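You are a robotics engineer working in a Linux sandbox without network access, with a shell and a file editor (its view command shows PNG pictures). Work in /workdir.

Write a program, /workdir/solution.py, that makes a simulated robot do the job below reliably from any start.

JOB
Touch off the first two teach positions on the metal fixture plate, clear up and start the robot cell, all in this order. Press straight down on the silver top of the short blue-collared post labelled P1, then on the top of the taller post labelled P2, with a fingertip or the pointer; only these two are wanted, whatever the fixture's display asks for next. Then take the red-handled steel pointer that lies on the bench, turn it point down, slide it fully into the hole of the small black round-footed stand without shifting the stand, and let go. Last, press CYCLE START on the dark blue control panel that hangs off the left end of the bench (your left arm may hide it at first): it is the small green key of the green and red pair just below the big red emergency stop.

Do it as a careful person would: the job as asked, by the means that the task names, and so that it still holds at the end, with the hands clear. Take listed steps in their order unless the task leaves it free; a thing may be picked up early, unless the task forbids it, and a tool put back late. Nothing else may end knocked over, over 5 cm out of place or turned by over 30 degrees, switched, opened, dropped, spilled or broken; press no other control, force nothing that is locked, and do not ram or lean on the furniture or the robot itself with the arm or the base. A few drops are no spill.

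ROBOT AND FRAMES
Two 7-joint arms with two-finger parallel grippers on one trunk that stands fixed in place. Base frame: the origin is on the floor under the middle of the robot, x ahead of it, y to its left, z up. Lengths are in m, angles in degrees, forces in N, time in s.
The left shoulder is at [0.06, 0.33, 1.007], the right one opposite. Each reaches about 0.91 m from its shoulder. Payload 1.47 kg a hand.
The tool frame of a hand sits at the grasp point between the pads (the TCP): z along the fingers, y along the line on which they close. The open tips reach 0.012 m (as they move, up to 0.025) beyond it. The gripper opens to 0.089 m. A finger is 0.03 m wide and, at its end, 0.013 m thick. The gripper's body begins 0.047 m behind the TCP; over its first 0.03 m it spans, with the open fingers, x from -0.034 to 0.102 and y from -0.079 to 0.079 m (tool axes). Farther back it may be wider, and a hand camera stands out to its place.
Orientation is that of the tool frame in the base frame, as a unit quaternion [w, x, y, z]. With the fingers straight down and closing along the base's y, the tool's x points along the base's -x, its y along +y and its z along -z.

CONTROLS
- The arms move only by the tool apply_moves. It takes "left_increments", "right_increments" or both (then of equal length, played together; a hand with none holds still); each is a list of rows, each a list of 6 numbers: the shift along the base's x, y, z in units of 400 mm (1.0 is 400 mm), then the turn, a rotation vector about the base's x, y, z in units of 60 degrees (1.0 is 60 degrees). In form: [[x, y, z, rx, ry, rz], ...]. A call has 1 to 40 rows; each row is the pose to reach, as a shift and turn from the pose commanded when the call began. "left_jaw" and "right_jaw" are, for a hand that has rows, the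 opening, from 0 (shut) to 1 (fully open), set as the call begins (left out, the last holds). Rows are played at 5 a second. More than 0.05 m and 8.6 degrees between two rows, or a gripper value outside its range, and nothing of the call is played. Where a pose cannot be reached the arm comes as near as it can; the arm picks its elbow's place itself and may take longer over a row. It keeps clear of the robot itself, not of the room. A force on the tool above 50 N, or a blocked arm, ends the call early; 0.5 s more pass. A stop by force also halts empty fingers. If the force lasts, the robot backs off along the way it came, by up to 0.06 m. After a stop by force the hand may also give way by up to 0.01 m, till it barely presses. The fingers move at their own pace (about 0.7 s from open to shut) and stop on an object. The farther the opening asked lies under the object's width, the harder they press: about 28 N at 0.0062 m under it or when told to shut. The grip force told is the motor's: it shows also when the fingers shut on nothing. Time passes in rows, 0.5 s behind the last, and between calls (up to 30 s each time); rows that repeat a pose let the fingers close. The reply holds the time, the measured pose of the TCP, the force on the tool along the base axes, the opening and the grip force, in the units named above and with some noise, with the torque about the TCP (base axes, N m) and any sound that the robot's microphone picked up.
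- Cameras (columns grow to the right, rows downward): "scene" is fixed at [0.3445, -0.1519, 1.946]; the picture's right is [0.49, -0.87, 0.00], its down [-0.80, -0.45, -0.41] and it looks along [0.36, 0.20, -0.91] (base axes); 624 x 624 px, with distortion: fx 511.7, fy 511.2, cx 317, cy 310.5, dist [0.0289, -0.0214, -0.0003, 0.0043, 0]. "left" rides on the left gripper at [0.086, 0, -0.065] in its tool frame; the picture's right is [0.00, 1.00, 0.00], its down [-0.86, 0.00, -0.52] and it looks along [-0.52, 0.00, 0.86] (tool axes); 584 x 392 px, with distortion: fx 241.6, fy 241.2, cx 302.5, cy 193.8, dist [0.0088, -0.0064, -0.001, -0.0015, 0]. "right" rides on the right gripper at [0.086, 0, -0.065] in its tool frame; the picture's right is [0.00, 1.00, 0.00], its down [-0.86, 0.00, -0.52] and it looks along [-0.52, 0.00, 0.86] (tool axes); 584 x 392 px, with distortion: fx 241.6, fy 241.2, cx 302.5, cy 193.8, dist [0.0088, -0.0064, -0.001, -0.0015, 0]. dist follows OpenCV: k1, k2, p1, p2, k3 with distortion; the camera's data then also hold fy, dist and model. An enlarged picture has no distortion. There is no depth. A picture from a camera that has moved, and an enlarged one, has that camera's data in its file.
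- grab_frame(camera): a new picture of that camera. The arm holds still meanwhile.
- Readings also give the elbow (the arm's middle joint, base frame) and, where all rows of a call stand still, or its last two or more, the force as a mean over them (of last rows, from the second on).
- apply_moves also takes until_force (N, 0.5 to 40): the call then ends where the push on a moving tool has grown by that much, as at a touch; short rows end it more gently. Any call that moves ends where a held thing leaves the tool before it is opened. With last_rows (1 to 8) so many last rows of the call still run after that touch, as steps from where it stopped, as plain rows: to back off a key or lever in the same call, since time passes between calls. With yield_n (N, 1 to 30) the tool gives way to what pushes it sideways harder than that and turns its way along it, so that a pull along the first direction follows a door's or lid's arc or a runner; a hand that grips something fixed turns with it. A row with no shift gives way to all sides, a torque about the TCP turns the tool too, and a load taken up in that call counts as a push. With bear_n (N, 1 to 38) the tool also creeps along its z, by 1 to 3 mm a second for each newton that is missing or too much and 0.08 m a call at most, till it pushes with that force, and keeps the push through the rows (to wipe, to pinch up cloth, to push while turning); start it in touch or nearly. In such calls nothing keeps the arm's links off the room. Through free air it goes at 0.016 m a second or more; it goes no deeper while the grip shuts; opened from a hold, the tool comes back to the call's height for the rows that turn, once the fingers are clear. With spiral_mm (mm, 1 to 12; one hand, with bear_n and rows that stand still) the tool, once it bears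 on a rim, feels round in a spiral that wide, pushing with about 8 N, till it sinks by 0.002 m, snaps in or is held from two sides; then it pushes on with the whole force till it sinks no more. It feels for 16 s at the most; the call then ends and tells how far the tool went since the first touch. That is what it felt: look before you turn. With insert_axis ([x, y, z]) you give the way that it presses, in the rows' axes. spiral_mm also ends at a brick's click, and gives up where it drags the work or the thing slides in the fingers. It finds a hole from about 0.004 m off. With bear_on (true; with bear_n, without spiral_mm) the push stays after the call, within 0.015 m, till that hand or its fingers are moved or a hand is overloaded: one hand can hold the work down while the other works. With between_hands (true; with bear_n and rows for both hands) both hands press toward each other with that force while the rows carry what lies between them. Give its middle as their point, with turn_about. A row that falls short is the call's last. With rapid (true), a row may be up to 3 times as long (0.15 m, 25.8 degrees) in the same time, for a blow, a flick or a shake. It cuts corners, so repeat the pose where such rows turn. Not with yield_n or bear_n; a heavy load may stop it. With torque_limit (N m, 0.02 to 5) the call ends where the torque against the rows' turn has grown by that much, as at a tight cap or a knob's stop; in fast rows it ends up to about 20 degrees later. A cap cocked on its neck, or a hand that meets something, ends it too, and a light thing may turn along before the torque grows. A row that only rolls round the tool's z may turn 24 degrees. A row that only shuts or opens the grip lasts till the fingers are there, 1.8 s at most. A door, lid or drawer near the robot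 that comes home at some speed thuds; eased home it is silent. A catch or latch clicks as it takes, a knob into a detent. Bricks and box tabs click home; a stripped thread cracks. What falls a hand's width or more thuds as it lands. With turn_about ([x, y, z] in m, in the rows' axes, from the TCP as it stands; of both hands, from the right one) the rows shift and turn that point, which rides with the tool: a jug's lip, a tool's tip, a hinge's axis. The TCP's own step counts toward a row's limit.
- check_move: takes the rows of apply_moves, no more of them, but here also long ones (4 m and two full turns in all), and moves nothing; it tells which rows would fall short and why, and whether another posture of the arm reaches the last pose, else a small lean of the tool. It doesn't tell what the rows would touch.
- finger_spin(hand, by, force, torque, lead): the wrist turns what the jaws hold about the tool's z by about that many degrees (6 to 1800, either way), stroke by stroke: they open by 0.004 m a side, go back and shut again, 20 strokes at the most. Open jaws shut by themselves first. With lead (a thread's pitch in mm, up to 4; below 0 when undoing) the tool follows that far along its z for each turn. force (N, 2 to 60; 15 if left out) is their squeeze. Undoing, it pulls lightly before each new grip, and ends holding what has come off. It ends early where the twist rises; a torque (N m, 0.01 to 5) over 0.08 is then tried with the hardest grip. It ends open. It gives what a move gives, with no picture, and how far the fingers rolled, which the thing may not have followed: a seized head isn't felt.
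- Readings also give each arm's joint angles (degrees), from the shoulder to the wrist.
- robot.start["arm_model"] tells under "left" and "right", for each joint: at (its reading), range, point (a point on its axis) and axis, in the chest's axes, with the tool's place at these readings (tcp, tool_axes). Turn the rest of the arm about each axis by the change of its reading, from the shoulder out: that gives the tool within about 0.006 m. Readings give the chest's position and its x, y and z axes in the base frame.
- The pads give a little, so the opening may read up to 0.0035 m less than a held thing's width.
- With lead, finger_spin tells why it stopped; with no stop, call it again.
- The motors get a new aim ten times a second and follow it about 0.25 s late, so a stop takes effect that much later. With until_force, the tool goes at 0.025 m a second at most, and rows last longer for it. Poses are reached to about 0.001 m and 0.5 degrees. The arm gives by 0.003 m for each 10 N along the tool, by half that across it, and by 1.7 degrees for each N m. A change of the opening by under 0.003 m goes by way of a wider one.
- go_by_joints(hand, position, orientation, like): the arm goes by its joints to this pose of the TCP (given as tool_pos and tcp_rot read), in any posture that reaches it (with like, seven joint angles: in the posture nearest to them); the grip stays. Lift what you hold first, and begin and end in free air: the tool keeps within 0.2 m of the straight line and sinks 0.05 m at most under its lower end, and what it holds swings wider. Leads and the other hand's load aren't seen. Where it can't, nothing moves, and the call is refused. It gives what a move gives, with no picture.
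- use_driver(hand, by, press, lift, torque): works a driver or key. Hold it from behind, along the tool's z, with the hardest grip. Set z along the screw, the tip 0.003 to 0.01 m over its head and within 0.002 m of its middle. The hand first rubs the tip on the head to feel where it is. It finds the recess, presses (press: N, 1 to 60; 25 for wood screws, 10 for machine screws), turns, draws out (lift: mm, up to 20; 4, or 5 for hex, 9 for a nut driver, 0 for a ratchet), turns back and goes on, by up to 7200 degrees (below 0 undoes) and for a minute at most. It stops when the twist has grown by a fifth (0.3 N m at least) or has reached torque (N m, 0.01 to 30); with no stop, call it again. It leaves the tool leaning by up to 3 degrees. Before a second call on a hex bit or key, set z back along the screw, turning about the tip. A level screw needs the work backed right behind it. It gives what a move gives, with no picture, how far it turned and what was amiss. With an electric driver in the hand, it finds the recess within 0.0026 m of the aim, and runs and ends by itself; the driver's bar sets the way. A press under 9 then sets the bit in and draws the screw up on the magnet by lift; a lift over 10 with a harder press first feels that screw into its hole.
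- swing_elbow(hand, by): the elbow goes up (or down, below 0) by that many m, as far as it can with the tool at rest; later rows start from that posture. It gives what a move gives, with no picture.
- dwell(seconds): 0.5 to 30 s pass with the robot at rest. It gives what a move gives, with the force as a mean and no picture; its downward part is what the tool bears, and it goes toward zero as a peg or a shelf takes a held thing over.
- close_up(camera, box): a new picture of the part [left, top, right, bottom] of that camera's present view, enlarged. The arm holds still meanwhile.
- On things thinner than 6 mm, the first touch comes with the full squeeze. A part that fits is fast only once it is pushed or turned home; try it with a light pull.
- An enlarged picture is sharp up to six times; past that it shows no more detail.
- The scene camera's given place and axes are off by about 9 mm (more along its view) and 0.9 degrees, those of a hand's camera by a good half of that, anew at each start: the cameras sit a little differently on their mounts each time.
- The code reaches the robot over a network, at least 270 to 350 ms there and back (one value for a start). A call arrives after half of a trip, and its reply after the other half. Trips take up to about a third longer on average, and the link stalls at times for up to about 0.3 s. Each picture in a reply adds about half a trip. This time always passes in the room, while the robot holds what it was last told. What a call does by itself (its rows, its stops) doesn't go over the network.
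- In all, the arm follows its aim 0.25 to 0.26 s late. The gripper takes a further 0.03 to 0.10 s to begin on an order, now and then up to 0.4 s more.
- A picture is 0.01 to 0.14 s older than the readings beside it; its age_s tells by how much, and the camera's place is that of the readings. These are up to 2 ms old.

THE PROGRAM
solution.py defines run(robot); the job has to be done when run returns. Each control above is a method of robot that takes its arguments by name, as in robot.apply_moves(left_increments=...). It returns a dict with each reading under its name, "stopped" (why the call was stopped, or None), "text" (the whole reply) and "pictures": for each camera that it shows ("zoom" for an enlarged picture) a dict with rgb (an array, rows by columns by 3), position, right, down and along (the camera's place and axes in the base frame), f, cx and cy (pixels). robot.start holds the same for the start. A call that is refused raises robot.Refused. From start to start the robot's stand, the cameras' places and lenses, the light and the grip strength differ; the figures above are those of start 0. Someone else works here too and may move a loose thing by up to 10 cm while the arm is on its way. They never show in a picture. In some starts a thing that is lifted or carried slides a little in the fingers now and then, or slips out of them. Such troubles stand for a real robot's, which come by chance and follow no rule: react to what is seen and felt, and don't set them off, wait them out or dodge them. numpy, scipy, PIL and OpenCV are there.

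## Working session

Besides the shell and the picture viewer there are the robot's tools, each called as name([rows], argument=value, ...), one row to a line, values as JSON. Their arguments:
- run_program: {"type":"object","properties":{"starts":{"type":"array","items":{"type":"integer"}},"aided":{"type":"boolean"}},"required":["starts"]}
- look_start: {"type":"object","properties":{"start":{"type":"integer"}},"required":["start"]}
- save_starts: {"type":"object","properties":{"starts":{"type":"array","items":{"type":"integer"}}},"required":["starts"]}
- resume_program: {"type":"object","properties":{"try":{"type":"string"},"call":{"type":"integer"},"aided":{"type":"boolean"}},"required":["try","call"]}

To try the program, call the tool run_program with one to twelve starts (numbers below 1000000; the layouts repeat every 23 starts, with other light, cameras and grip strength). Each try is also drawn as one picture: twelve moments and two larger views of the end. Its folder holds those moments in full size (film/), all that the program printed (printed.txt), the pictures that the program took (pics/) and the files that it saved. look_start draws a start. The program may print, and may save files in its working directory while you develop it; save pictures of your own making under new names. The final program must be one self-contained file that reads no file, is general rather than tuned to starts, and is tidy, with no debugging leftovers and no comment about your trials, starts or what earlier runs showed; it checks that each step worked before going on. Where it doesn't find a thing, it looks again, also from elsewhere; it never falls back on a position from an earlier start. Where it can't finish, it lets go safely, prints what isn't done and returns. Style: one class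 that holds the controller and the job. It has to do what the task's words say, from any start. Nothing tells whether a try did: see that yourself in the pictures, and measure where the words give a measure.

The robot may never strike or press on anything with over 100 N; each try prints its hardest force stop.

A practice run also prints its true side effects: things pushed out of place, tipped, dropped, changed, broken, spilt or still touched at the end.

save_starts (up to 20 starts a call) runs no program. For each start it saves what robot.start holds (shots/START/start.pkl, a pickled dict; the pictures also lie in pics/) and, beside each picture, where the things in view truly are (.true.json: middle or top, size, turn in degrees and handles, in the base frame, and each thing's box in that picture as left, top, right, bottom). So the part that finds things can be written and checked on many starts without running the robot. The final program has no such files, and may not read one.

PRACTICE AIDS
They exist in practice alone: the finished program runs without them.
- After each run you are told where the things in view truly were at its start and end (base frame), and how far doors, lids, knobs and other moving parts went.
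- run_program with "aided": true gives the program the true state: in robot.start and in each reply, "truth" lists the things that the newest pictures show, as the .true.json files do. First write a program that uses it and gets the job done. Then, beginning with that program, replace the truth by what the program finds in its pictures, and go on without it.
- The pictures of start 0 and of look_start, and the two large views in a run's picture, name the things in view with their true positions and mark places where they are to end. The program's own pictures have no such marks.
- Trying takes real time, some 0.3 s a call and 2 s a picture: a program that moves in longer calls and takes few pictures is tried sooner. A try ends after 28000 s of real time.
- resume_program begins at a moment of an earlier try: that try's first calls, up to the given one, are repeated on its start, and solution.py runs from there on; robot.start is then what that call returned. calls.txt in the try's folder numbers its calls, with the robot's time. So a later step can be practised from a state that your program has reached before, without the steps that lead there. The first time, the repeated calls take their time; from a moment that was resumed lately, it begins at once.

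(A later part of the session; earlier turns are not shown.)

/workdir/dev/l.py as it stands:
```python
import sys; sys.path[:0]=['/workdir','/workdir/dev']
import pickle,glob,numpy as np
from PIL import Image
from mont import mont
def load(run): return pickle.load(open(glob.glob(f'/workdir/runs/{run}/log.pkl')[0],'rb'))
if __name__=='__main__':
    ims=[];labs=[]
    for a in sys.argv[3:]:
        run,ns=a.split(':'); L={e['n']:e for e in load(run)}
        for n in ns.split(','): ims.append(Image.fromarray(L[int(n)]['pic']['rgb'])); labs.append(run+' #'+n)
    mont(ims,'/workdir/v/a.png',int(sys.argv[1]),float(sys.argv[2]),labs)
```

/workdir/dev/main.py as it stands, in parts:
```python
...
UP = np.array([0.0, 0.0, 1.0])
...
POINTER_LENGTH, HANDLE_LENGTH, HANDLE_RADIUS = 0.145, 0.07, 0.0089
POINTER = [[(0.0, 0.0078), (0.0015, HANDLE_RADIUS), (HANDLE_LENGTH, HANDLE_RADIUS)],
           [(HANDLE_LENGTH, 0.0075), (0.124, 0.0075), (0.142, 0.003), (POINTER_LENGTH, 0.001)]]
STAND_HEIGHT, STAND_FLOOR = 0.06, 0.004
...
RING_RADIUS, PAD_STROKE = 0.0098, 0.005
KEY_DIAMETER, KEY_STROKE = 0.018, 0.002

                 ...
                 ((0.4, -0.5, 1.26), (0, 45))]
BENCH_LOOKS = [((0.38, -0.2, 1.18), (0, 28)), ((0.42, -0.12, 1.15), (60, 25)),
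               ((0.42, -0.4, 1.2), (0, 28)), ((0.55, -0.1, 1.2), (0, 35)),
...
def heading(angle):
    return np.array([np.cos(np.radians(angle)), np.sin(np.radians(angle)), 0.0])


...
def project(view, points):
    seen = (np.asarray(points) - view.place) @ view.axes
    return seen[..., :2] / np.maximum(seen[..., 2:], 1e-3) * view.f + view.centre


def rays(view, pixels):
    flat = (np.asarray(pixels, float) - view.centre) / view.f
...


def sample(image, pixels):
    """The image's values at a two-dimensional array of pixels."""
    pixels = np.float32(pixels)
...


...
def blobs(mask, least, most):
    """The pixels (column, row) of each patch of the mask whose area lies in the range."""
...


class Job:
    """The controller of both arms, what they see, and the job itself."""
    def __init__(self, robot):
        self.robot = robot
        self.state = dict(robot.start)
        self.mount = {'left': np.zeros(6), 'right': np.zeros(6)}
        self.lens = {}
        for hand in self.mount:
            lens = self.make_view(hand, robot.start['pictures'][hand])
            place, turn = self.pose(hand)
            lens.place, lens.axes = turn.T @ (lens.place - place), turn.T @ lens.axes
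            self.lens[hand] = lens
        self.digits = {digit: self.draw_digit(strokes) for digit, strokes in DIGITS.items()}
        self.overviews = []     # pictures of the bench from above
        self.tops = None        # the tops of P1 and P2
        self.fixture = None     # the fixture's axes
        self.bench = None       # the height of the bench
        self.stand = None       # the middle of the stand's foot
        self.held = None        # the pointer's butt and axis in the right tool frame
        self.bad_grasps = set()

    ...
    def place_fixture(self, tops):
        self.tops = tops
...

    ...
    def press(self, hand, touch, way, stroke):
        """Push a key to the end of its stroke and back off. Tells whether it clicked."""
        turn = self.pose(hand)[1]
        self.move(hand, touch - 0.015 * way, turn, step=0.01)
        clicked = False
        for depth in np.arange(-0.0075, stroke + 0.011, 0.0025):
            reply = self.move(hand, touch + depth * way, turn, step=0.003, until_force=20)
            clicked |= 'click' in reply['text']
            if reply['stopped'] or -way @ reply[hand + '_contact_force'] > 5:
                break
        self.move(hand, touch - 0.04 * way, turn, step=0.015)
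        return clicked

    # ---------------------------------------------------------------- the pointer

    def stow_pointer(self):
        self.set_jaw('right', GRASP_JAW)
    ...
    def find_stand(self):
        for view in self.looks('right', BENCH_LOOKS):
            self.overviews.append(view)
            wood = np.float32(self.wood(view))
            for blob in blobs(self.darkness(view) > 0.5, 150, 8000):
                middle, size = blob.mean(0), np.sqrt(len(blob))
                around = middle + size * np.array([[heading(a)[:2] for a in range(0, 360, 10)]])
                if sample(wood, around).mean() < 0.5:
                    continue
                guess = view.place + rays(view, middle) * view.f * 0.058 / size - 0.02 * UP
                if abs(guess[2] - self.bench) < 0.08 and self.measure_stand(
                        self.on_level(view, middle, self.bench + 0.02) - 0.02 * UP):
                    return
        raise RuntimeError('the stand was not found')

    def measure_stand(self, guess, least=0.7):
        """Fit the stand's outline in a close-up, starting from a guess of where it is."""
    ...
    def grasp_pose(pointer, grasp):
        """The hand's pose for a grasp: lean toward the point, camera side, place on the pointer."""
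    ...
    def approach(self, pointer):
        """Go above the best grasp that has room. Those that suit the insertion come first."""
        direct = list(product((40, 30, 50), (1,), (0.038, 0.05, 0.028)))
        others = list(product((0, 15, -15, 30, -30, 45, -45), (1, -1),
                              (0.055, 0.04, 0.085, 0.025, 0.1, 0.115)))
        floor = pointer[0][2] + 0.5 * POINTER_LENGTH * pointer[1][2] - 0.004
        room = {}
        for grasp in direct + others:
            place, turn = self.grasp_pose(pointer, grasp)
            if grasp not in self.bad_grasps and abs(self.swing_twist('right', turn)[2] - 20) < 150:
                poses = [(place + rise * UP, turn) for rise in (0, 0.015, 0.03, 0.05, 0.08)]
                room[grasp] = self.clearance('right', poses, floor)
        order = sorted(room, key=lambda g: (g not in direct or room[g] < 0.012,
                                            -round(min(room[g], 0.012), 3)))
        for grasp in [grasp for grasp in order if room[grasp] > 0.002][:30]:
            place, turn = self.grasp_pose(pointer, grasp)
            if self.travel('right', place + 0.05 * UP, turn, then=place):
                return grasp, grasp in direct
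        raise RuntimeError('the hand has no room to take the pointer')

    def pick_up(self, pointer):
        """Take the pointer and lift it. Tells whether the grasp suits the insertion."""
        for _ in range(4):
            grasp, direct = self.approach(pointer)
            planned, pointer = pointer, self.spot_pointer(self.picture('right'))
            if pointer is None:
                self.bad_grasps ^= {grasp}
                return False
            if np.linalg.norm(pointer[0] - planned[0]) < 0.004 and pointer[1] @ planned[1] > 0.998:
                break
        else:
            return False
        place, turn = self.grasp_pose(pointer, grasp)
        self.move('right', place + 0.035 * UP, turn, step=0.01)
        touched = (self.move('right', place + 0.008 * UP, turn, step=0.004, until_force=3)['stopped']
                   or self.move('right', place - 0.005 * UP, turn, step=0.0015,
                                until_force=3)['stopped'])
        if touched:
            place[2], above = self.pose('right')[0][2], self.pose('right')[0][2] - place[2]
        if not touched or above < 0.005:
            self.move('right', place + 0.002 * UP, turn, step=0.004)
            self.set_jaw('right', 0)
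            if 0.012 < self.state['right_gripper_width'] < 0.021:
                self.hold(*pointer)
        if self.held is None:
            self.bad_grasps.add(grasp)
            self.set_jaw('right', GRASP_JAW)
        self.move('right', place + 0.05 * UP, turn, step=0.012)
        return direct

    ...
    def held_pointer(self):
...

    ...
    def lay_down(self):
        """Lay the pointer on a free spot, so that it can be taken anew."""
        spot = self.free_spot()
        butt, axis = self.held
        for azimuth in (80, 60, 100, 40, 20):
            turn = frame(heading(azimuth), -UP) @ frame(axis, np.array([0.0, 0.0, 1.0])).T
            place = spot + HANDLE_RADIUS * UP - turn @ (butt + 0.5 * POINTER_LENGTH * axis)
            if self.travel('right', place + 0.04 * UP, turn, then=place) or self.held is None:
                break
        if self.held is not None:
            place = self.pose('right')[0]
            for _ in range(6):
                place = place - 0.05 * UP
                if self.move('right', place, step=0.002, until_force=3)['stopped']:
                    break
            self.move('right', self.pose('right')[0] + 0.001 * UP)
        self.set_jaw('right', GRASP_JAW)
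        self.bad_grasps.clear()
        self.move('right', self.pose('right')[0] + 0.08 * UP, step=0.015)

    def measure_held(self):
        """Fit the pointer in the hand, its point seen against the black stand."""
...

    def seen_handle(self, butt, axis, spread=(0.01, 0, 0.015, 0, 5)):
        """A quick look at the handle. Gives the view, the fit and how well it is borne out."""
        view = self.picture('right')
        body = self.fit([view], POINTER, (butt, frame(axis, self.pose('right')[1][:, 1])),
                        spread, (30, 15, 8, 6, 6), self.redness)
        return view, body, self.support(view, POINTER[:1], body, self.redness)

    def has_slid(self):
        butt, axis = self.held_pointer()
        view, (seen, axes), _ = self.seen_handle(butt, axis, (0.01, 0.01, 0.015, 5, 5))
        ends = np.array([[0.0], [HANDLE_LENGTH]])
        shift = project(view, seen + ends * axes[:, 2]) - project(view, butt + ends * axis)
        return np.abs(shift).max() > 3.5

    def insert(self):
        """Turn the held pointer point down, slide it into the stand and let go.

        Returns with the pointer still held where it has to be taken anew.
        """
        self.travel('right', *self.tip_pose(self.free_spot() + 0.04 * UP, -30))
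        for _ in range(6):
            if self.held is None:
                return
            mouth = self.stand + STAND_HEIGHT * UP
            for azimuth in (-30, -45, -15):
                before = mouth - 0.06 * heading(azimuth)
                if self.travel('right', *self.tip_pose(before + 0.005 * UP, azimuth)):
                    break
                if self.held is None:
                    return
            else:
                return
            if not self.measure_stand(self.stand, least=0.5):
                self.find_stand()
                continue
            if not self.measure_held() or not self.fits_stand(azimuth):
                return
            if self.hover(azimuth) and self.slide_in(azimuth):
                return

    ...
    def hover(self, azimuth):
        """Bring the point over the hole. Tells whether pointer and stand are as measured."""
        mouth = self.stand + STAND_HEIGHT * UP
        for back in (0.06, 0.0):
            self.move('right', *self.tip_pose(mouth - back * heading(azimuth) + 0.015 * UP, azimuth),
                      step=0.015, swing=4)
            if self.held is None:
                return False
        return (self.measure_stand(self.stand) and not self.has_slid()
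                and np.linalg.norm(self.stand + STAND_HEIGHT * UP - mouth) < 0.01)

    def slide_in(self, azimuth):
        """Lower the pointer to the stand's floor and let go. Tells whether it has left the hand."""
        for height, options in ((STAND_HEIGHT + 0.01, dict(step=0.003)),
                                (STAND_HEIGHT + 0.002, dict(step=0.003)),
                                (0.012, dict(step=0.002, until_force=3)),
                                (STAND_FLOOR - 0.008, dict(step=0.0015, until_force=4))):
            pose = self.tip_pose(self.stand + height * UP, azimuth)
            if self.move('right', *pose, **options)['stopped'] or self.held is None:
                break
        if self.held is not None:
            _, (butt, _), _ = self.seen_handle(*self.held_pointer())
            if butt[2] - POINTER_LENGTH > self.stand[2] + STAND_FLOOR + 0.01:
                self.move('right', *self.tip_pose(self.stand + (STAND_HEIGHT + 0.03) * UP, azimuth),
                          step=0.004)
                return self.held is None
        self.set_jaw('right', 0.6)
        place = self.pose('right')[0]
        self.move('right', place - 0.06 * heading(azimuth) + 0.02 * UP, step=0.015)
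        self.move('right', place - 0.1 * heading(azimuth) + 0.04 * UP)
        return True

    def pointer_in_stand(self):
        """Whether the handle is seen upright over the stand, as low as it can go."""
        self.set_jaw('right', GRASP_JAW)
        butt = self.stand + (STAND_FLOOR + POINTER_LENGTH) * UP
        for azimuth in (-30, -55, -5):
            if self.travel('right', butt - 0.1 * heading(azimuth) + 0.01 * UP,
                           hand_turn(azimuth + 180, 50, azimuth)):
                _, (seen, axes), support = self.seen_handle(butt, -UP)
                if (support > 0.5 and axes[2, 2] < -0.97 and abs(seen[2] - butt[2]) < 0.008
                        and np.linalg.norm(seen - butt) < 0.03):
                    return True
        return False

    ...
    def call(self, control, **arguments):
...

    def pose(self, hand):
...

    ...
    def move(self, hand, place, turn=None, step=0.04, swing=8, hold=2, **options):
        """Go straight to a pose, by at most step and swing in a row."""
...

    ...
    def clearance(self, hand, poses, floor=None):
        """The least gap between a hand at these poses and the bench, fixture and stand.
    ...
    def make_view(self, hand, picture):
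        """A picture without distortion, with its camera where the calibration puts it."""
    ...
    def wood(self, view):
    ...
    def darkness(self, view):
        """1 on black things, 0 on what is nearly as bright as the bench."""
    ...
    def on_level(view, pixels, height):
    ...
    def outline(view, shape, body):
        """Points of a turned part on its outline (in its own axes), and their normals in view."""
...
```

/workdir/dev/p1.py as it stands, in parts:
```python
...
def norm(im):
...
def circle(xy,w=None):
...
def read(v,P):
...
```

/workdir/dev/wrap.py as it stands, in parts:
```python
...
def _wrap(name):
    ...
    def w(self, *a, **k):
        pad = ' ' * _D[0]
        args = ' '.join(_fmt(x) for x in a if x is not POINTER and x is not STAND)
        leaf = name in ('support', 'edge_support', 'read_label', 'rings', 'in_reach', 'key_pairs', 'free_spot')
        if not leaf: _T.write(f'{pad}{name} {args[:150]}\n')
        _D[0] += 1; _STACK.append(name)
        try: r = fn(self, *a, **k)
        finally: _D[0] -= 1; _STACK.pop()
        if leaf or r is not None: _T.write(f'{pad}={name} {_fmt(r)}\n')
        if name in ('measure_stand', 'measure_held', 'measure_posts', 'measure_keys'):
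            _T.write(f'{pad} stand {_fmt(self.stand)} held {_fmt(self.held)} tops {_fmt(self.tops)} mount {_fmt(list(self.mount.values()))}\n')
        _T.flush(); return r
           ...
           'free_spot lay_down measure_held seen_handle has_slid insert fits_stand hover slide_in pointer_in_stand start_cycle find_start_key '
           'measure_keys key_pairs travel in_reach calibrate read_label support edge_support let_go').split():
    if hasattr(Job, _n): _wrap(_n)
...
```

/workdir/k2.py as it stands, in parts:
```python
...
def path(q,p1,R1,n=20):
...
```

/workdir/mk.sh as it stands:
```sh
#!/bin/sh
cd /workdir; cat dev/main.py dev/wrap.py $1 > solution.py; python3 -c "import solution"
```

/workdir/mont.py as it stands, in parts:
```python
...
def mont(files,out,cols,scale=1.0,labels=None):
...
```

```bash
cd /workdir; cat > dev/rp.py <<'E'
"""offline access to traced runs"""
import sys; sys.path[:0]=['/workdir','/workdir/dev']
import pickle,glob,numpy as np,cv2
from main import *
from l import load
from mont import mont
from PIL import Image
np.set_printoptions(precision=4,suppress=True,linewidth=200)
class FR:
    Refused=KeyError
    def __init__(s,L):
        p={h:[e['pic'] for e in L if e['control']=='grab_frame' and e['cam']==h][0] for h in('left','right')}
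        s.start=dict(L[0]['state'],pictures=p); s.L=L
class Off(Job):
    def __init__(s,run):
        L=load(run); s.L={e['n']:e for e in L}; s.last=max(s.L)
        r=FR(L)
        for h in('left','right'):
            e=[e for e in L if e['control']=='grab_frame' and e['cam']==h][0]
            for k in('_tool_pos','_tcp_rot'): r.start[h+k]=e['state'][h+k]
        Job.__init__(s,r)
    def at(s,n):
        """state as it was at call n; returns its view"""
        e=s.L[n]; s.n=n; s.state.update(e['state']); s.mount=dict(e['mount']); s.held=e['held']; s.stand=e['stand']
        if e['tops'] is not None: s.place_fixture(e['tops'])
        return s.make_view(e['cam'],e['pic']) if 'pic' in e else None
    def nxt(s,hand):
        s.n+=1; e=s.L[s.n]; s.state.update(e['state']); return s.make_view(hand,e['pic'])
    def picture(s,hand): return s.nxt(hand)
    def close_up(s,hand,pixels,margin): return s.nxt(hand)
    def truth(s,n,name,key='centre'):
        t=[t for t in s.L[n]['state'].get('truth',[]) if t['name']==name and key in t]; return t[0] if t else None
def over(J,v,shape,body,k=1):
    im=cv2.resize(np.uint8(np.clip(v.rgb*1.3,0,255)),None,fx=k,fy=k,interpolation=cv2.INTER_CUBIC); p,n=J.outline(v,shape,body)
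    for q in project(v,body[0]+p@body[1].T): cv2.circle(im,tuple(np.int32(np.round((q+.5)*k-.5))),1,(0,255,0),-1)
    return Image.fromarray(im)
E
cat > dev/o5.py <<'E'
from rp import *
J=Off('009_start3'); v=J.at(58); wood=np.float32(J.wood(v))
for blob in blobs(J.darkness(v)>0.5,150,8000):
    middle,size=blob.mean(0),np.sqrt(len(blob))
    around = middle + size * np.array([[heading(a)[:2] for a in range(0, 360, 10)]])
    print(middle,size,sample(wood,around).mean(),view_guess:=v.place+rays(v,middle)*v.f*0.058/size-0.02*UP)
v=J.at(64); p=(np.array([0.4805,-0.3146,0.8587]),np.array([0,1.,0]))
for g in product((40,30,50),(1,),(0.038,0.05,0.028)):
    place,turn=J.grasp_pose(p,g); print(g,[round(J.clearance('right',[(place+r*UP,turn)],0.8547)*1000,1) for r in (0,0.015,0.03,0.05,0.08)])
ims=[Image.fromarray(np.uint8(255*J.darkness(J.at(58)))).convert('RGB')]
for n in(91,102,107):
    J.at(n); J.n=n-1; v,b,s=J.seen_handle(*J.held_pointer(),(0.01,0.01,0.015,5,5)); ims.append(over(J,v,POINTER,b))
mont(ims,'/workdir/v/a.png',2,1.2)
E
python3 dev/o5.py
```

```text
[112.1206   1.7129] 30.610455730027933 0.41666666 [0.6444 0.0353 0.9311]
[482.0125  30.36  ] 20.0 0.0 [ 0.7261 -0.5749  0.7457]
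[531.5874  16.7803] 21.118712081942874 0.0 [ 0.7078 -0.6098  0.8166]
[237.2246  37.5189] 37.094473981982816 1.0 [ 0.6024 -0.1216  0.9318]
[324.7634  29.6875] 14.966629547095765 0.0 [ 0.8974 -0.2827  0.4517]
[448.0688  44.9008] 25.0 0.0 [ 0.6576 -0.4626  0.8181]
[402.7135  41.4375] 19.595917942265423 0.01820204 [ 0.7464 -0.4455  0.6657]
[  0.1859 165.119 ] 16.401219466856727 0.0 [0.4497 0.4566 0.7095]
(40, 1, 0.038) [np.float64(10.7), np.float64(11.2), np.float64(12.1), np.float64(12.8), np.float64(30.2)]
(40, 1, 0.05) [np.float64(10.7), np.float64(10.9), np.float64(11.4), np.float64(12.8), np.float64(30.2)]
(40, 1, 0.028) [np.float64(10.7), np.float64(12.1), np.float64(12.1), np.float64(13.1), np.float64(30.1)]
(30, 1, 0.038) [np.float64(10.7), np.float64(11.4), np.float64(12.2), np.float64(18.0), np.float64(39.1)]
(30, 1, 0.05) [np.float64(10.7), np.float64(11.4), np.float64(12.2), np.float64(18.0), np.float64(39.5)]
(30, 1, 0.028) [np.float64(10.7), np.float64(12.1), np.float64(12.7), np.float64(18.0), np.float64(39.1)]
(50, 1, 0.038) [np.float64(10.7), np.float64(10.8), np.float64(11.8), np.float64(12.7), np.float64(21.0)]
(50, 1, 0.05) [np.float64(10.7), np.float64(10.7), np.float64(10.8), np.float64(11.9), np.float64(21.0)]
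(50, 1, 0.028) [np.float64(10.9), np.float64(11.4), np.float64(12.2), np.float64(12.8), np.float64(21.7)]
```

View /workdir/v/a.png

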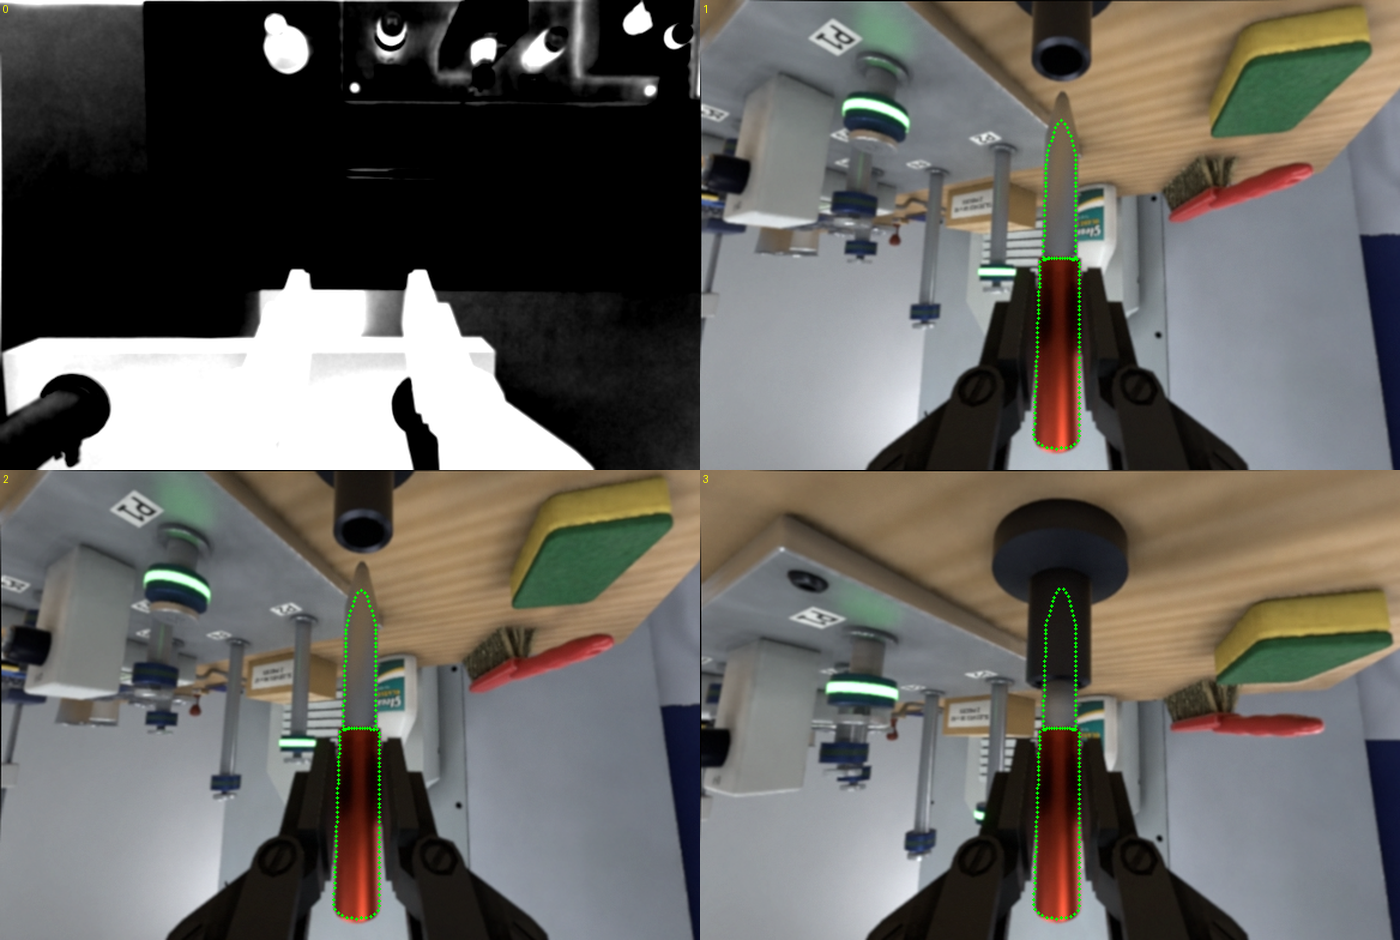

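```bash
cd /workdir; cat > dev/ed.py <<'E'
P='/workdir/dev/main.py'
s=open(P).read()
def rep(a,b):
    global s
    assert s.count(a)==1,(s.count(a),a)
    s=s.replace(a,b)
def cut(a,b,new):
    """replace from the start of a up to the start of b"""
    global s
    assert s.count(a)==1,(s.count(a),a); i=s.index(a); j=s.index(b,i); s=s[:i]+new+s[j:]
def save(): open(P,'w').write(s)
E
python3 - <<'E'
import sys; sys.path[:0]=['dev']
from ed import *
rep('''            clicked |= 'click' in reply['text']
            if reply['stopped'] or -way @ reply[hand + '_contact_force'] > 5:
                break
''','''            clicked |= 'click' in reply['text']
            if reply['stopped']:
                break
            if -way @ reply[hand + '_contact_force'] > 4:
                reply = self.call('dwell', seconds=0.5)
                clicked |= 'click' in reply['text']
                if -way @ reply[hand + '_contact_force'] > 4.5:
                    break
''')
rep('''                guess = view.place + rays(view, middle) * view.f * 0.058 / size - 0.02 * UP
                if abs(guess[2] - self.bench) < 0.08 and self.measure_stand(
                        self.on_level(view, middle, self.bench + 0.02) - 0.02 * UP):
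''','''                guess = self.on_level(view, middle, self.bench + 0.02)
                breadth = size * np.linalg.norm(guess - view.place) / view.f
                if 0.045 < breadth < 0.095 and self.measure_stand(guess - 0.02 * UP):
''')
rep('((0.38, -0.2, 1.18), (0, 28))','((0.42, -0.2, 1.18), (0, 32))')
rep("self.bad_grasps = set()","self.misses = []        # grasps that failed, and where the pointer's butt lay")
rep('''        room = {}
        for grasp in direct + others:
            place, turn = self.grasp_pose(pointer, grasp)
            if grasp not in self.bad_grasps and abs(''','''        failed = [grasp for grasp, butt in self.misses if np.linalg.norm(butt - pointer[0]) < 0.01]
        room = {}
        for grasp in direct + others:
            place, turn = self.grasp_pose(pointer, grasp)
            if grasp not in failed and abs(''')
rep('''(g not in direct or room[g] < 0.012,
                                            -round(min(room[g], 0.012), 3)))''','''(g not in direct or room[g] < 0.007,
                                            -round(min(room[g], 0.01), 3)))''')
rep("self.bad_grasps ^= {grasp}","self.misses.append((grasp, planned[0]))")
rep("self.bad_grasps.add(grasp)","self.misses.append((grasp, pointer[0]))")
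rep("        self.bad_grasps.clear()\n","")
cut("        touched = (self.move('right', place + 0.008","            self.move('right', place + 0.002 * UP","""        for rise, step in ((0.008, 0.004), (-0.005, 0.0015)):
            if self.move('right', place + rise * UP, turn, step=step, until_force=3)['stopped']:
                break
        level = self.pose('right')[0][2]
        if level < place[2] + 0.005:
            place[2] = max(level, place[2] - 0.003)
""")
cut("    def has_slid(self):","    def insert(self):","")
rep('''        return (self.measure_stand(self.stand) and not self.has_slid()
                and np.linalg.norm(self.stand + STAND_HEIGHT * UP - mouth) < 0.01)
''','''        tip = self.held[0] + POINTER_LENGTH * self.held[1]
        return (self.measure_stand(self.stand)
                and np.linalg.norm(self.stand + STAND_HEIGHT * UP - mouth) < 0.01
                and self.measure_held()
                and np.linalg.norm(self.held[0] + POINTER_LENGTH * self.held[1] - tip) < 0.002)
''')
rep('''    def seen_handle(self, butt, axis, spread=(0.01, 0, 0.015, 0, 5)):
        """A quick look at the handle. Gives the view, the fit and how well it is borne out."""
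''','''    def seen_handle(self, butt, axis):
        """A quick look at the handle. Gives the fit and how well it is borne out."""
''')
rep('''                        spread, (30, 15, 8, 6, 6), self.redness)
        return view, body,''','''                        (0.01, 0, 0.015, 0, 5), (30, 15, 8, 6, 6), self.redness)
        return body,''')
rep("_, (butt, _), _ = self.seen_handle","(butt, _), _ = self.seen_handle")
rep("_, (seen, axes), support = self.seen_handle","(seen, axes), support = self.seen_handle")
rep("KEY_DIAMETER, KEY_STROKE = 0.018, 0.002","KEY_DIAMETER, KEY_STROKE = 0.018, 0.0016")
save()
E
sed -i "s/'free_spot')\$/'free_spot')/; s/ support edge_support let_go/ support let_go/" dev/wrap.py; ./mk.sh
cat > dev/sm.py <<'E'
"""compact summary of traced runs"""
import sys,glob,re,pickle,numpy as np
for d in sorted(glob.glob(f'/workdir/runs/{sys.argv[1]}*')):
    T=open(d+'/trace.txt').read().split('\n'); out=[]
    for l in T:
        t=l.strip()
        if t.startswith('=approach'): out.append('A'+t[10:].replace('True','T').replace('False','F'))
        elif t.startswith('=spot_pointer') : pass
        elif t.startswith('=pick_up'): out.append('pick'+t[9])
        elif t.startswith('lay_down'): out.append('LAY')
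        elif t.startswith('=measure_held'): out.append('mh'+t[14])
        elif t.startswith('=measure_stand') and t[15]=='F': out.append('msF')
        elif t.startswith('=hover'): out.append('hov'+t[7])
        elif t.startswith('=slide_in'): out.append('in'+t[10])
        elif t.startswith('=fits_stand F'): out.append('fitsF')
        elif t.startswith('=pointer_in_stand'): out.append('ST'+t[18])
        elif t.startswith('=press'): out.append('pr'+t[7])
        elif t.startswith('=collar_lit F'): out.append('DARK')
        elif t.startswith('=calibrate') : pass
        elif '<left the tool>' in t: out.append('LOST'+t.split()[0])
        elif '<thud>' in t: out.append('THUD'+t.split()[0])
        if 'STOP' in t and 'changed by' not in t: out.append('STOP'+t.split()[0])
    L=pickle.load(open(d+'/log.pkl','rb'))
    F=max(np.linalg.norm(e['state'][h+'_contact_force']) for e in L for h in('left','right'))
    print(d.split('/')[-1],len(L),'F%.0f'%F,' '.join(out),'|',open(d+'/printed.txt').read()[:5])
E
```

```text
(no output)
```

run_program(starts=[2,7,8,9,10,11], aided=true)

```text
start 2: the program ran to its end; ended at 232 s after 167 calls; force stops 0; side effects: none; picture: runs/011_start2/film.png
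truly, at the start (base frame, m): touch pad one middle [0.595, -0.24, 0.921], slid to -0.0 (shut 0.0, open 0.005); touch pad two middle [0.735, -0.25, 1.021], slid to -0.0 (shut 0.0, open 0.005); teach pointer middle [0.43, -0.243, 0.859], turned 0.0 degrees; pointer stand top [0.6, -0.1, 0.854], turned -90.0 degrees; cycle start key middle [0.83, 0.274, 1.118], slid to -0.0 (shut 0.0, open 0.002); fixture key middle [0.537, -0.34, 0.941], turned -3.0 degrees; fixture key switch middle [0.551, -0.34, 0.941], turned to 90.0 degrees (shut 0.0, open 90.0); plain spare fixture key middle [0.521, -0.339, 0.909], turned to 0.0 degrees (shut 0.0, open 80.0); touch pad three middle [0.635, -0.34, 0.961], slid to -0.0 (shut 0.0, open 0.005)
truly, at the end (base frame, m): touch pad one middle [0.595, -0.24, 0.921], slid to -0.0 (shut 0.0, open 0.005); touch pad two middle [0.735, -0.25, 1.021], slid to -0.0 (shut 0.0, open 0.005); teach pointer middle [0.597, -0.098, 0.926], turned 61.0 degrees; pointer stand top [0.6, -0.1, 0.854], turned -90.0 degrees; cycle start key middle [0.83, 0.274, 1.118], slid to -0.0 (shut 0.0, open 0.002); control emergency stop middle [0.795, 0.27, 1.192], slid to 0.0 (shut 0.0, open 0.006); setup key ring middle [0.834, 0.372, 1.089], turned to 0.0 degrees (shut 0.0, open 360.0); black spare setup key middle [0.834, 0.372, 1.07], turned to -0.0 degrees (shut 0.0, open 80.0); setup key middle [0.849, 0.365, 1.1], turned -116.0 degrees; cycle stop key middle [0.818, 0.249, 1.118], slid to -0.0 (shut 0.0, open 0.002); setup key switch middle [0.861, 0.359, 1.1], turned to -0.0 degrees (shut 0.0, open 90.0); alarm off button middle [0.838, 0.299, 1.04], slid to -0.0 (shut 0.0, open 0.004); count zero key middle [0.858, 0.331, 1.15], slid to -0.0 (shut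 0.0, open 0.002); lower out button middle [0.853, 0.33, 1.04], slid to -0.0 (shut 0.0, open 0.004); reset key middle [0.855, 0.325, 1.195], slid to -0.0 (shut 0.0, open 0.002); feed stop key middle [0.87, 0.356, 1.15], slid to -0.0 (shut 0.0, open 0.002)
truly, parts that move: touch pad one slides from 0 (shut) to 5 (open) mm: -0 at the start, -0 to 5 on the way, -0 at the end; touch pad two slides from 0 (shut) to 5 (open) mm: -0 at the start, -0 to 5 on the way, -0 at the end; cycle start key slides from 0 (shut) to 2 (open) mm: -0 at the start, -0 to 1.6 on the way, -0 at the end; fixture key switch turns from 0 (shut) to 90 (open) degrees: 90 at the start, 90 to 90 on the way, 90 at the end; plain spare fixture key turns from 0 (shut) to 80 (open) degrees: 0 at the start, 0 to 0 on the way, 0 at the end; touch pad three slides from 0 (shut) to 5 (open) mm: -0 at the start, -0 to -0 on the way, -0 at the end; control emergency stop slides from 0 (shut) to 6 (open) mm: 0 at the start, 0 to 0 on the way, 0 at the end; cycle stop key slides from 0 (shut) to 2 (open) mm: -0 at the start, -0 to -0 on the way, -0 at the end
Done: P1 and P2 touched off, pointer in its stand, CYCLE START pressed.
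calls 141 t 232.3

start 7: the program ran to its end; ended at 222 s after 150 calls; force stops 0; side effects: none; picture: runs/011_start7/film.png
truly, at the start (base frame, m): touch pad one middle [0.595, -0.29, 0.921], slid to -0.0 (shut 0.0, open 0.005); touch pad two middle [0.735, -0.3, 1.021], slid to -0.0 (shut 0.0, open 0.005); teach pointer middle [0.43, -0.292, 0.859], turned 0.0 degrees; pointer stand top [0.6, -0.15, 0.854], turned -90.0 degrees; cycle start key middle [0.83, 0.224, 1.118], slid to -0.0 (shut 0.0, open 0.002); fixture key middle [0.537, -0.39, 0.941], turned -3.0 degrees; fixture key switch middle [0.551, -0.39, 0.941], turned to 90.0 degrees (shut 0.0, open 90.0); plain spare fixture key middle [0.521, -0.389, 0.909], turned to 0.0 degrees (shut 0.0, open 80.0)
truly, at the end (base frame, m): touch pad one middle [0.595, -0.29, 0.921], slid to -0.0 (shut 0.0, open 0.005); touch pad two middle [0.735, -0.3, 1.021], slid to -0.0 (shut 0.0, open 0.005); teach pointer middle [0.599, -0.153, 0.926], turned 59.0 degrees; pointer stand top [0.6, -0.15, 0.854], turned -90.0 degrees; cycle start key middle [0.83, 0.224, 1.118], slid to -0.0 (shut 0.0, open 0.002); setup key ring middle [0.834, 0.323, 1.089], turned to 0.0 degrees (shut 0.0, open 360.0); control emergency stop middle [0.795, 0.221, 1.192], slid to 0.0 (shut 0.0, open 0.006); black spare setup key middle [0.834, 0.323, 1.07], turned to -0.0 degrees (shut 0.0, open 80.0); setup key middle [0.849, 0.315, 1.1], turned -116.0 degrees; cycle stop key middle [0.818, 0.199, 1.118], slid to -0.0 (shut 0.0, open 0.002); setup key switch middle [0.861, 0.31, 1.1], turned to -0.0 degrees (shut 0.0, open 90.0); alarm off button middle [0.838, 0.25, 1.04], slid to -0.0 (shut 0.0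, open 0.004); count zero key middle [0.858, 0.281, 1.15], slid to -0.0 (shut 0.0, open 0.002); lower out button middle [0.853, 0.281, 1.04], slid to -0.0 (shut 0.0, open 0.004); feed stop key middle [0.87, 0.307, 1.15], slid to -0.0 (shut 0.0, open 0.002); reset key middle [0.855, 0.275, 1.195], slid to -0.0 (shut 0.0, open 0.002)
truly, parts that move: touch pad one slides from 0 (shut) to 5 (open) mm: -0 at the start, -0 to 5 on the way, -0 at the end; touch pad two slides from 0 (shut) to 5 (open) mm: -0 at the start, -0 to 5 on the way, -0 at the end; cycle start key slides from 0 (shut) to 2 (open) mm: -0 at the start, -0 to 1.6 on the way, -0 at the end; fixture key switch turns from 0 (shut) to 90 (open) degrees: 90 at the start, 90 to 90 on the way, 90 at the end; plain spare fixture key turns from 0 (shut) to 80 (open) degrees: 0 at the start, 0 to 0 on the way, 0 at the end; control emergency stop slides from 0 (shut) to 6 (open) mm: 0 at the start, 0 to 0 on the way, 0 at the end; cycle stop key slides from 0 (shut) to 2 (open) mm: -0 at the start, -0 to -0 on the way, -0 at the end; del key slides from 0 (shut) to 2 (open) mm: -0 at the start, -0 to -0 on the way, -0 at the end
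Done: P1 and P2 touched off, pointer in its stand, CYCLE START pressed.
calls 125 t 221.7

start 8: the program ran to its end; ended at 223 s after 152 calls; force stops 0; side effects: none; picture: runs/011_start8/film.png
truly, at the start (base frame, m): touch pad one middle [0.595, -0.24, 0.921], slid to -0.0 (shut 0.0, open 0.005); touch pad two middle [0.735, -0.25, 1.021], slid to -0.0 (shut 0.0, open 0.005); teach pointer middle [0.43, -0.243, 0.859], turned 0.0 degrees; pointer stand top [0.6, -0.1, 0.854], turned -90.0 degrees; cycle start key middle [0.83, 0.274, 1.118], slid to -0.0 (shut 0.0, open 0.002); fixture key middle [0.537, -0.34, 0.941], turned -3.0 degrees; fixture key switch middle [0.551, -0.34, 0.941], turned to 90.0 degrees (shut 0.0, open 90.0); plain spare fixture key middle [0.521, -0.339, 0.909], turned to 0.0 degrees (shut 0.0, open 80.0); touch pad three middle [0.635, -0.34, 0.961], slid to -0.0 (shut 0.0, open 0.005)
truly, at the end (base frame, m): touch pad one middle [0.595, -0.24, 0.921], slid to -0.0 (shut 0.0, open 0.005); touch pad two middle [0.735, -0.25, 1.021], slid to -0.0 (shut 0.0, open 0.005); teach pointer middle [0.597, -0.099, 0.927], turned 61.0 degrees; pointer stand top [0.6, -0.1, 0.854], turned -90.0 degrees; cycle start key middle [0.83, 0.274, 1.118], slid to -0.0 (shut 0.0, open 0.002); setup key ring middle [0.834, 0.372, 1.089], turned to 0.0 degrees (shut 0.0, open 360.0); control emergency stop middle [0.795, 0.27, 1.192], slid to 0.0 (shut 0.0, open 0.006); black spare setup key middle [0.834, 0.372, 1.07], turned to -0.0 degrees (shut 0.0, open 80.0); setup key middle [0.849, 0.365, 1.1], turned -116.0 degrees; cycle stop key middle [0.818, 0.249, 1.118], slid to -0.0 (shut 0.0, open 0.002); setup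 key switch middle [0.861, 0.359, 1.1], turned to -0.0 degrees (shut 0.0, open 90.0); count zero key middle [0.858, 0.331, 1.15], slid to -0.0 (shut 0.0, open 0.002); alarm off button middle [0.838, 0.299, 1.04], slid to -0.0 (shut 0.0, open 0.004); lower out button middle [0.853, 0.33, 1.04], slid to -0.0 (shut 0.0, open 0.004); reset key middle [0.855, 0.325, 1.195], slid to -0.0 (shut 0.0, open 0.002); feed stop key middle [0.87, 0.356, 1.15], slid to -0.0 (shut 0.0, open 0.002)
truly, parts that move: touch pad one slides from 0 (shut) to 5 (open) mm: -0 at the start, -0 to 5 on the way, -0 at the end; touch pad two slides from 0 (shut) to 5 (open) mm: -0 at the start, -0 to 5 on the way, -0 at the end; cycle start key slides from 0 (shut) to 2 (open) mm: -0 at the start, -0 to 1.6 on the way, -0 at the end; fixture key switch turns from 0 (shut) to 90 (open) degrees: 90 at the start, 90 to 90 on the way, 90 at the end; plain spare fixture key turns from 0 (shut) to 80 (open) degrees: 0 at the start, 0 to 0 on the way, 0 at the end; touch pad three slides from 0 (shut) to 5 (open) mm: -0 at the start, -0 to -0 on the way, -0 at the end; control emergency stop slides from 0 (shut) to 6 (open) mm: 0 at the start, 0 to 0 on the way, 0 at the end; del key slides from 0 (shut) to 2 (open) mm: -0 at the start, -0 to -0 on the way, -0 at the end
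Done: P1 and P2 touched off, pointer in its stand, CYCLE START pressed.
calls 127 t 222.8

start 9: the program ran to its end; ended at 403 s after 261 calls; force stops 0; side effects: none; picture: runs/011_start9/film.png
truly, at the start (base frame, m): touch pad one middle [0.645, -0.24, 0.921], slid to -0.0 (shut 0.0, open 0.005); touch pad two middle [0.785, -0.25, 1.021], slid to -0.0 (shut 0.0, open 0.005); teach pointer middle [0.48, -0.243, 0.859], turned 0.0 degrees; pointer stand top [0.65, -0.1, 0.854], turned -90.0 degrees; cycle start key middle [0.88, 0.274, 1.118], slid to -0.0 (shut 0.0, open 0.002); fixture key middle [0.587, -0.34, 0.941], turned -3.0 degrees; fixture key switch middle [0.601, -0.34, 0.941], turned to 90.0 degrees (shut 0.0, open 90.0); plain spare fixture key middle [0.571, -0.339, 0.909], turned to 0.0 degrees (shut 0.0, open 80.0)
truly, at the end (base frame, m): touch pad one middle [0.645, -0.24, 0.921], slid to -0.0 (shut 0.0, open 0.005); touch pad two middle [0.785, -0.25, 1.021], slid to -0.0 (shut 0.0, open 0.005); teach pointer middle [0.649, -0.103, 0.926], turned -138.0 degrees; pointer stand top [0.65, -0.1, 0.854], turned -90.0 degrees; cycle start key middle [0.88, 0.274, 1.118], slid to -0.0 (shut 0.0, open 0.002); setup key ring middle [0.884, 0.372, 1.089], turned to 0.0 degrees (shut 0.0, open 360.0); control emergency stop middle [0.845, 0.27, 1.192], slid to 0.0 (shut 0.0, open 0.006); black spare setup key middle [0.884, 0.372, 1.07], turned to -0.0 degrees (shut 0.0, open 80.0); setup key middle [0.899, 0.365, 1.1], turned -116.0 degrees; cycle stop key middle [0.868, 0.249, 1.118], slid to -0.0 (shut 0.0, open 0.002); setup key switch middle [0.911, 0.359, 1.1], turned to -0.0 degrees (shut 0.0, open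 90.0); alarm off button middle [0.888, 0.299, 1.04], slid to -0.0 (shut 0.0, open 0.004); count zero key middle [0.908, 0.331, 1.15], slid to -0.0 (shut 0.0, open 0.002); lower out button middle [0.903, 0.33, 1.04], slid to -0.0 (shut 0.0, open 0.004); reset key middle [0.905, 0.325, 1.195], slid to -0.0 (shut 0.0, open 0.002); feed stop key middle [0.92, 0.356, 1.15], slid to -0.0 (shut 0.0, open 0.002)
truly, parts that move: touch pad one slides from 0 (shut) to 5 (open) mm: -0 at the start, -0 to 5 on the way, -0 at the end; touch pad two slides from 0 (shut) to 5 (open) mm: -0 at the start, -0 to 5 on the way, -0 at the end; cycle start key slides from 0 (shut) to 2 (open) mm: -0 at the start, -0 to 1.6 on the way, -0 at the end; fixture key switch turns from 0 (shut) to 90 (open) degrees: 90 at the start, 90 to 90 on the way, 90 at the end; plain spare fixture key turns from 0 (shut) to 80 (open) degrees: 0 at the start, 0 to 0 on the way, 0 at the end; control emergency stop slides from 0 (shut) to 6 (open) mm: 0 at the start, 0 to 0 on the way, 0 at the end; cycle stop key slides from 0 (shut) to 2 (open) mm: -0 at the start, -0 to -0 on the way, -0 at the end; del key slides from 0 (shut) to 2 (open) mm: -0 at the start, -0 to -0 on the way, -0 at the end
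Done: P1 and P2 touched off, pointer in its stand, CYCLE START pressed.
calls 216 t 403.3

start 10: the program ran to its end; ended at 224 s after 149 calls; force stops 1, the hardest at 50 N; side effects: none; picture: runs/011_start10/film.png
truly, at the start (base frame, m): touch pad one middle [0.595, -0.29, 0.921], slid to -0.0 (shut 0.0, open 0.005); touch pad two middle [0.735, -0.3, 1.021], slid to -0.0 (shut 0.0, open 0.005); teach pointer middle [0.43, -0.293, 0.859], turned 0.0 degrees; pointer stand top [0.6, -0.15, 0.854], turned -90.0 degrees; cycle start key middle [0.83, 0.224, 1.118], slid to -0.0 (shut 0.0, open 0.002); control emergency stop middle [0.795, 0.22, 1.192], slid to 0.0 (shut 0.0, open 0.006); letter u key middle [0.818, 0.199, 1.348], slid to -0.0 (shut 0.0, open 0.002); del key middle [0.823, 0.21, 1.297], slid to -0.0 (shut 0.0, open 0.002); letter n key middle [0.818, 0.199, 1.372], slid to -0.0 (shut 0.0, open 0.002); cycle stop key middle [0.818, 0.199, 1.118], slid to -0.0 (shut 0.0, open 0.002); letter g key middle [0.818, 0.199, 1.396], slid to -0.0 (shut 0.0, open 0.002); letter f key middle [0.829, 0.222, 1.396], slid to -0.0 (shut 0.0, open 0.002); fixture key middle [0.537, -0.39, 0.941], turned -3.0 degrees; fixture key switch middle [0.551, -0.39, 0.941], turned to 90.0 degrees (shut 0.0, open 90.0); space key middle [0.851, 0.267, 1.297], slid to -0.0 (shut 0.0, open 0.002); letter e key middle [0.84, 0.244, 1.396], slid to -0.0 (shut 0.0, open 0.002)
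truly, at the end (base frame, m): touch pad one middle [0.595, -0.29, 0.921], slid to -0.0 (shut 0.0, open 0.005); touch pad two middle [0.735, -0.3, 1.021], slid to -0.0 (shut 0.0, open 0.005); teach pointer middle [0.597, -0.148, 0.926], turned 62.0 degrees; pointer stand top [0.6, -0.15, 0.854], turned -90.0 degrees; cycle start key middle [0.83, 0.224, 1.118], slid to -0.0 (shut 0.0, open 0.002); control emergency stop middle [0.795, 0.22, 1.192], slid to 0.0 (shut 0.0, open 0.006); setup key ring middle [0.834, 0.322, 1.089], turned to 0.0 degrees (shut 0.0, open 360.0); black spare setup key middle [0.834, 0.322, 1.07], turned to -0.0 degrees (shut 0.0, open 80.0); setup key middle [0.849, 0.315, 1.1], turned -116.0 degrees; cycle stop key middle [0.818, 0.199, 1.118], slid to -0.0 (shut 0.0, open 0.002); setup key switch middle [0.861, 0.309, 1.1], turned to -0.0 degrees (shut 0.0, open 90.0); alarm off button middle [0.838, 0.249, 1.04], slid to -0.0 (shut 0.0, open 0.004); count zero key middle [0.858, 0.281, 1.15], slid to -0.0 (shut 0.0, open 0.002); lower out button middle [0.853, 0.28, 1.04], slid to -0.0 (shut 0.0, open 0.004); reset key middle [0.855, 0.275, 1.195], slid to -0.0 (shut 0.0, open 0.002); feed stop key middle [0.87, 0.306, 1.15], slid to -0.0 (shut 0.0, open 0.002)
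truly, parts that move: touch pad one slides from 0 (shut) to 5 (open) mm: -0 at the start, -0 to 5 on the way, -0 at the end; touch pad two slides from 0 (shut) to 5 (open) mm: -0 at the start, -0 to 5 on the way, -0 at the end; cycle start key slides from 0 (shut) to 2 (open) mm: -0 at the start, -0 to 1 on the way, -0 at the end; control emergency stop slides from 0 (shut) to 6 (open) mm: 0 at the start, 0 to 0 on the way, 0 at the end; letter u key slides from 0 (shut) to 2 (open) mm: -0 at the start, -0 to -0 on the way, -0 at the end; del key slides from 0 (shut) to 2 (open) mm: -0 at the start, -0 to -0 on the way, -0 at the end; letter n key slides from 0 (shut) to 2 (open) mm: -0 at the start, -0 to -0 on the way, -0 at the end; cycle stop key slides from 0 (shut) to 2 (open) mm: -0 at the start, -0 to -0 on the way, -0 at the end
Done: P1 and P2 touched off, pointer in its stand, CYCLE START pressed.
calls 124 t 224.3

start 11: the program ran to its end; ended at 219 s after 150 calls; force stops 0; side effects: none; picture: runs/011_start11/film.png
truly, at the start (base frame, m): touch pad one middle [0.595, -0.24, 0.921], slid to -0.0 (shut 0.0, open 0.005); touch pad two middle [0.735, -0.25, 1.021], slid to -0.0 (shut 0.0, open 0.005); teach pointer middle [0.43, -0.243, 0.859], turned 0.0 degrees; pointer stand top [0.6, -0.1, 0.854], turned -90.0 degrees; fixture key middle [0.537, -0.34, 0.941], turned -3.0 degrees; fixture key switch middle [0.551, -0.34, 0.941], turned to 90.0 degrees (shut 0.0, open 90.0); plain spare fixture key middle [0.521, -0.339, 0.909], turned to 0.0 degrees (shut 0.0, open 80.0); touch pad three middle [0.635, -0.34, 0.961], slid to -0.0 (shut 0.0, open 0.005)
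truly, at the end (base frame, m): touch pad one middle [0.595, -0.24, 0.921], slid to -0.0 (shut 0.0, open 0.005); touch pad two middle [0.735, -0.25, 1.021], slid to -0.0 (shut 0.0, open 0.005); teach pointer middle [0.598, -0.098, 0.926], turned 62.0 degrees; pointer stand top [0.6, -0.1, 0.854], turned -90.0 degrees; cycle start key middle [0.83, 0.274, 1.118], slid to -0.0 (shut 0.0, open 0.002); setup key ring middle [0.834, 0.372, 1.089], turned to 0.0 degrees (shut 0.0, open 360.0); control emergency stop middle [0.795, 0.27, 1.192], slid to 0.0 (shut 0.0, open 0.006); black spare setup key middle [0.834, 0.372, 1.07], turned to -0.0 degrees (shut 0.0, open 80.0); setup key middle [0.849, 0.365, 1.1], turned -116.0 degrees; cycle stop key middle [0.818, 0.249, 1.118], slid to -0.0 (shut 0.0, open 0.002); setup key switch middle [0.861, 0.359, 1.1], turned to -0.0 degrees (shut 0.0, open 90.0); count zero key middle [0.858, 0.331, 1.15], slid to -0.0 (shut 0.0, open 0.002); alarm off button middle [0.838, 0.299, 1.04], slid to -0.0 (shut 0.0, open 0.004); lower out button middle [0.853, 0.33, 1.04], slid to -0.0 (shut 0.0, open 0.004); reset key middle [0.855, 0.325, 1.195], slid to -0.0 (shut 0.0, open 0.002); feed stop key middle [0.87, 0.356, 1.15], slid to -0.0 (shut 0.0, open 0.002)
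truly, parts that move: touch pad one slides from 0 (shut) to 5 (open) mm: -0 at the start, -0 to 5 on the way, -0 at the end; touch pad two slides from 0 (shut) to 5 (open) mm: -0 at the start, -0 to 5 on the way, -0 at the end; fixture key switch turns from 0 (shut) to 90 (open) degrees: 90 at the start, 90 to 90 on the way, 90 at the end; plain spare fixture key turns from 0 (shut) to 80 (open) degrees: 0 at the start, 0 to 0 on the way, 0 at the end; touch pad three slides from 0 (shut) to 5 (open) mm: -0 at the start, -0 to -0 on the way, -0 at the end; control emergency stop slides from 0 (shut) to 6 (open) mm: 0 at the start, 0 to 0 on the way, 0 at the end; del key slides from 0 (shut) to 2 (open) mm: -0 at the start, -0 to -0 on the way, -0 at the end; black spare setup key turns from 0 (shut) to 80 (open) degrees: -0 at the start, -0 to -0 on the way, -0 at the end
Done: P1 and P2 touched off, pointer in its stand, CYCLE START pressed.
calls 125 t 219.3
```

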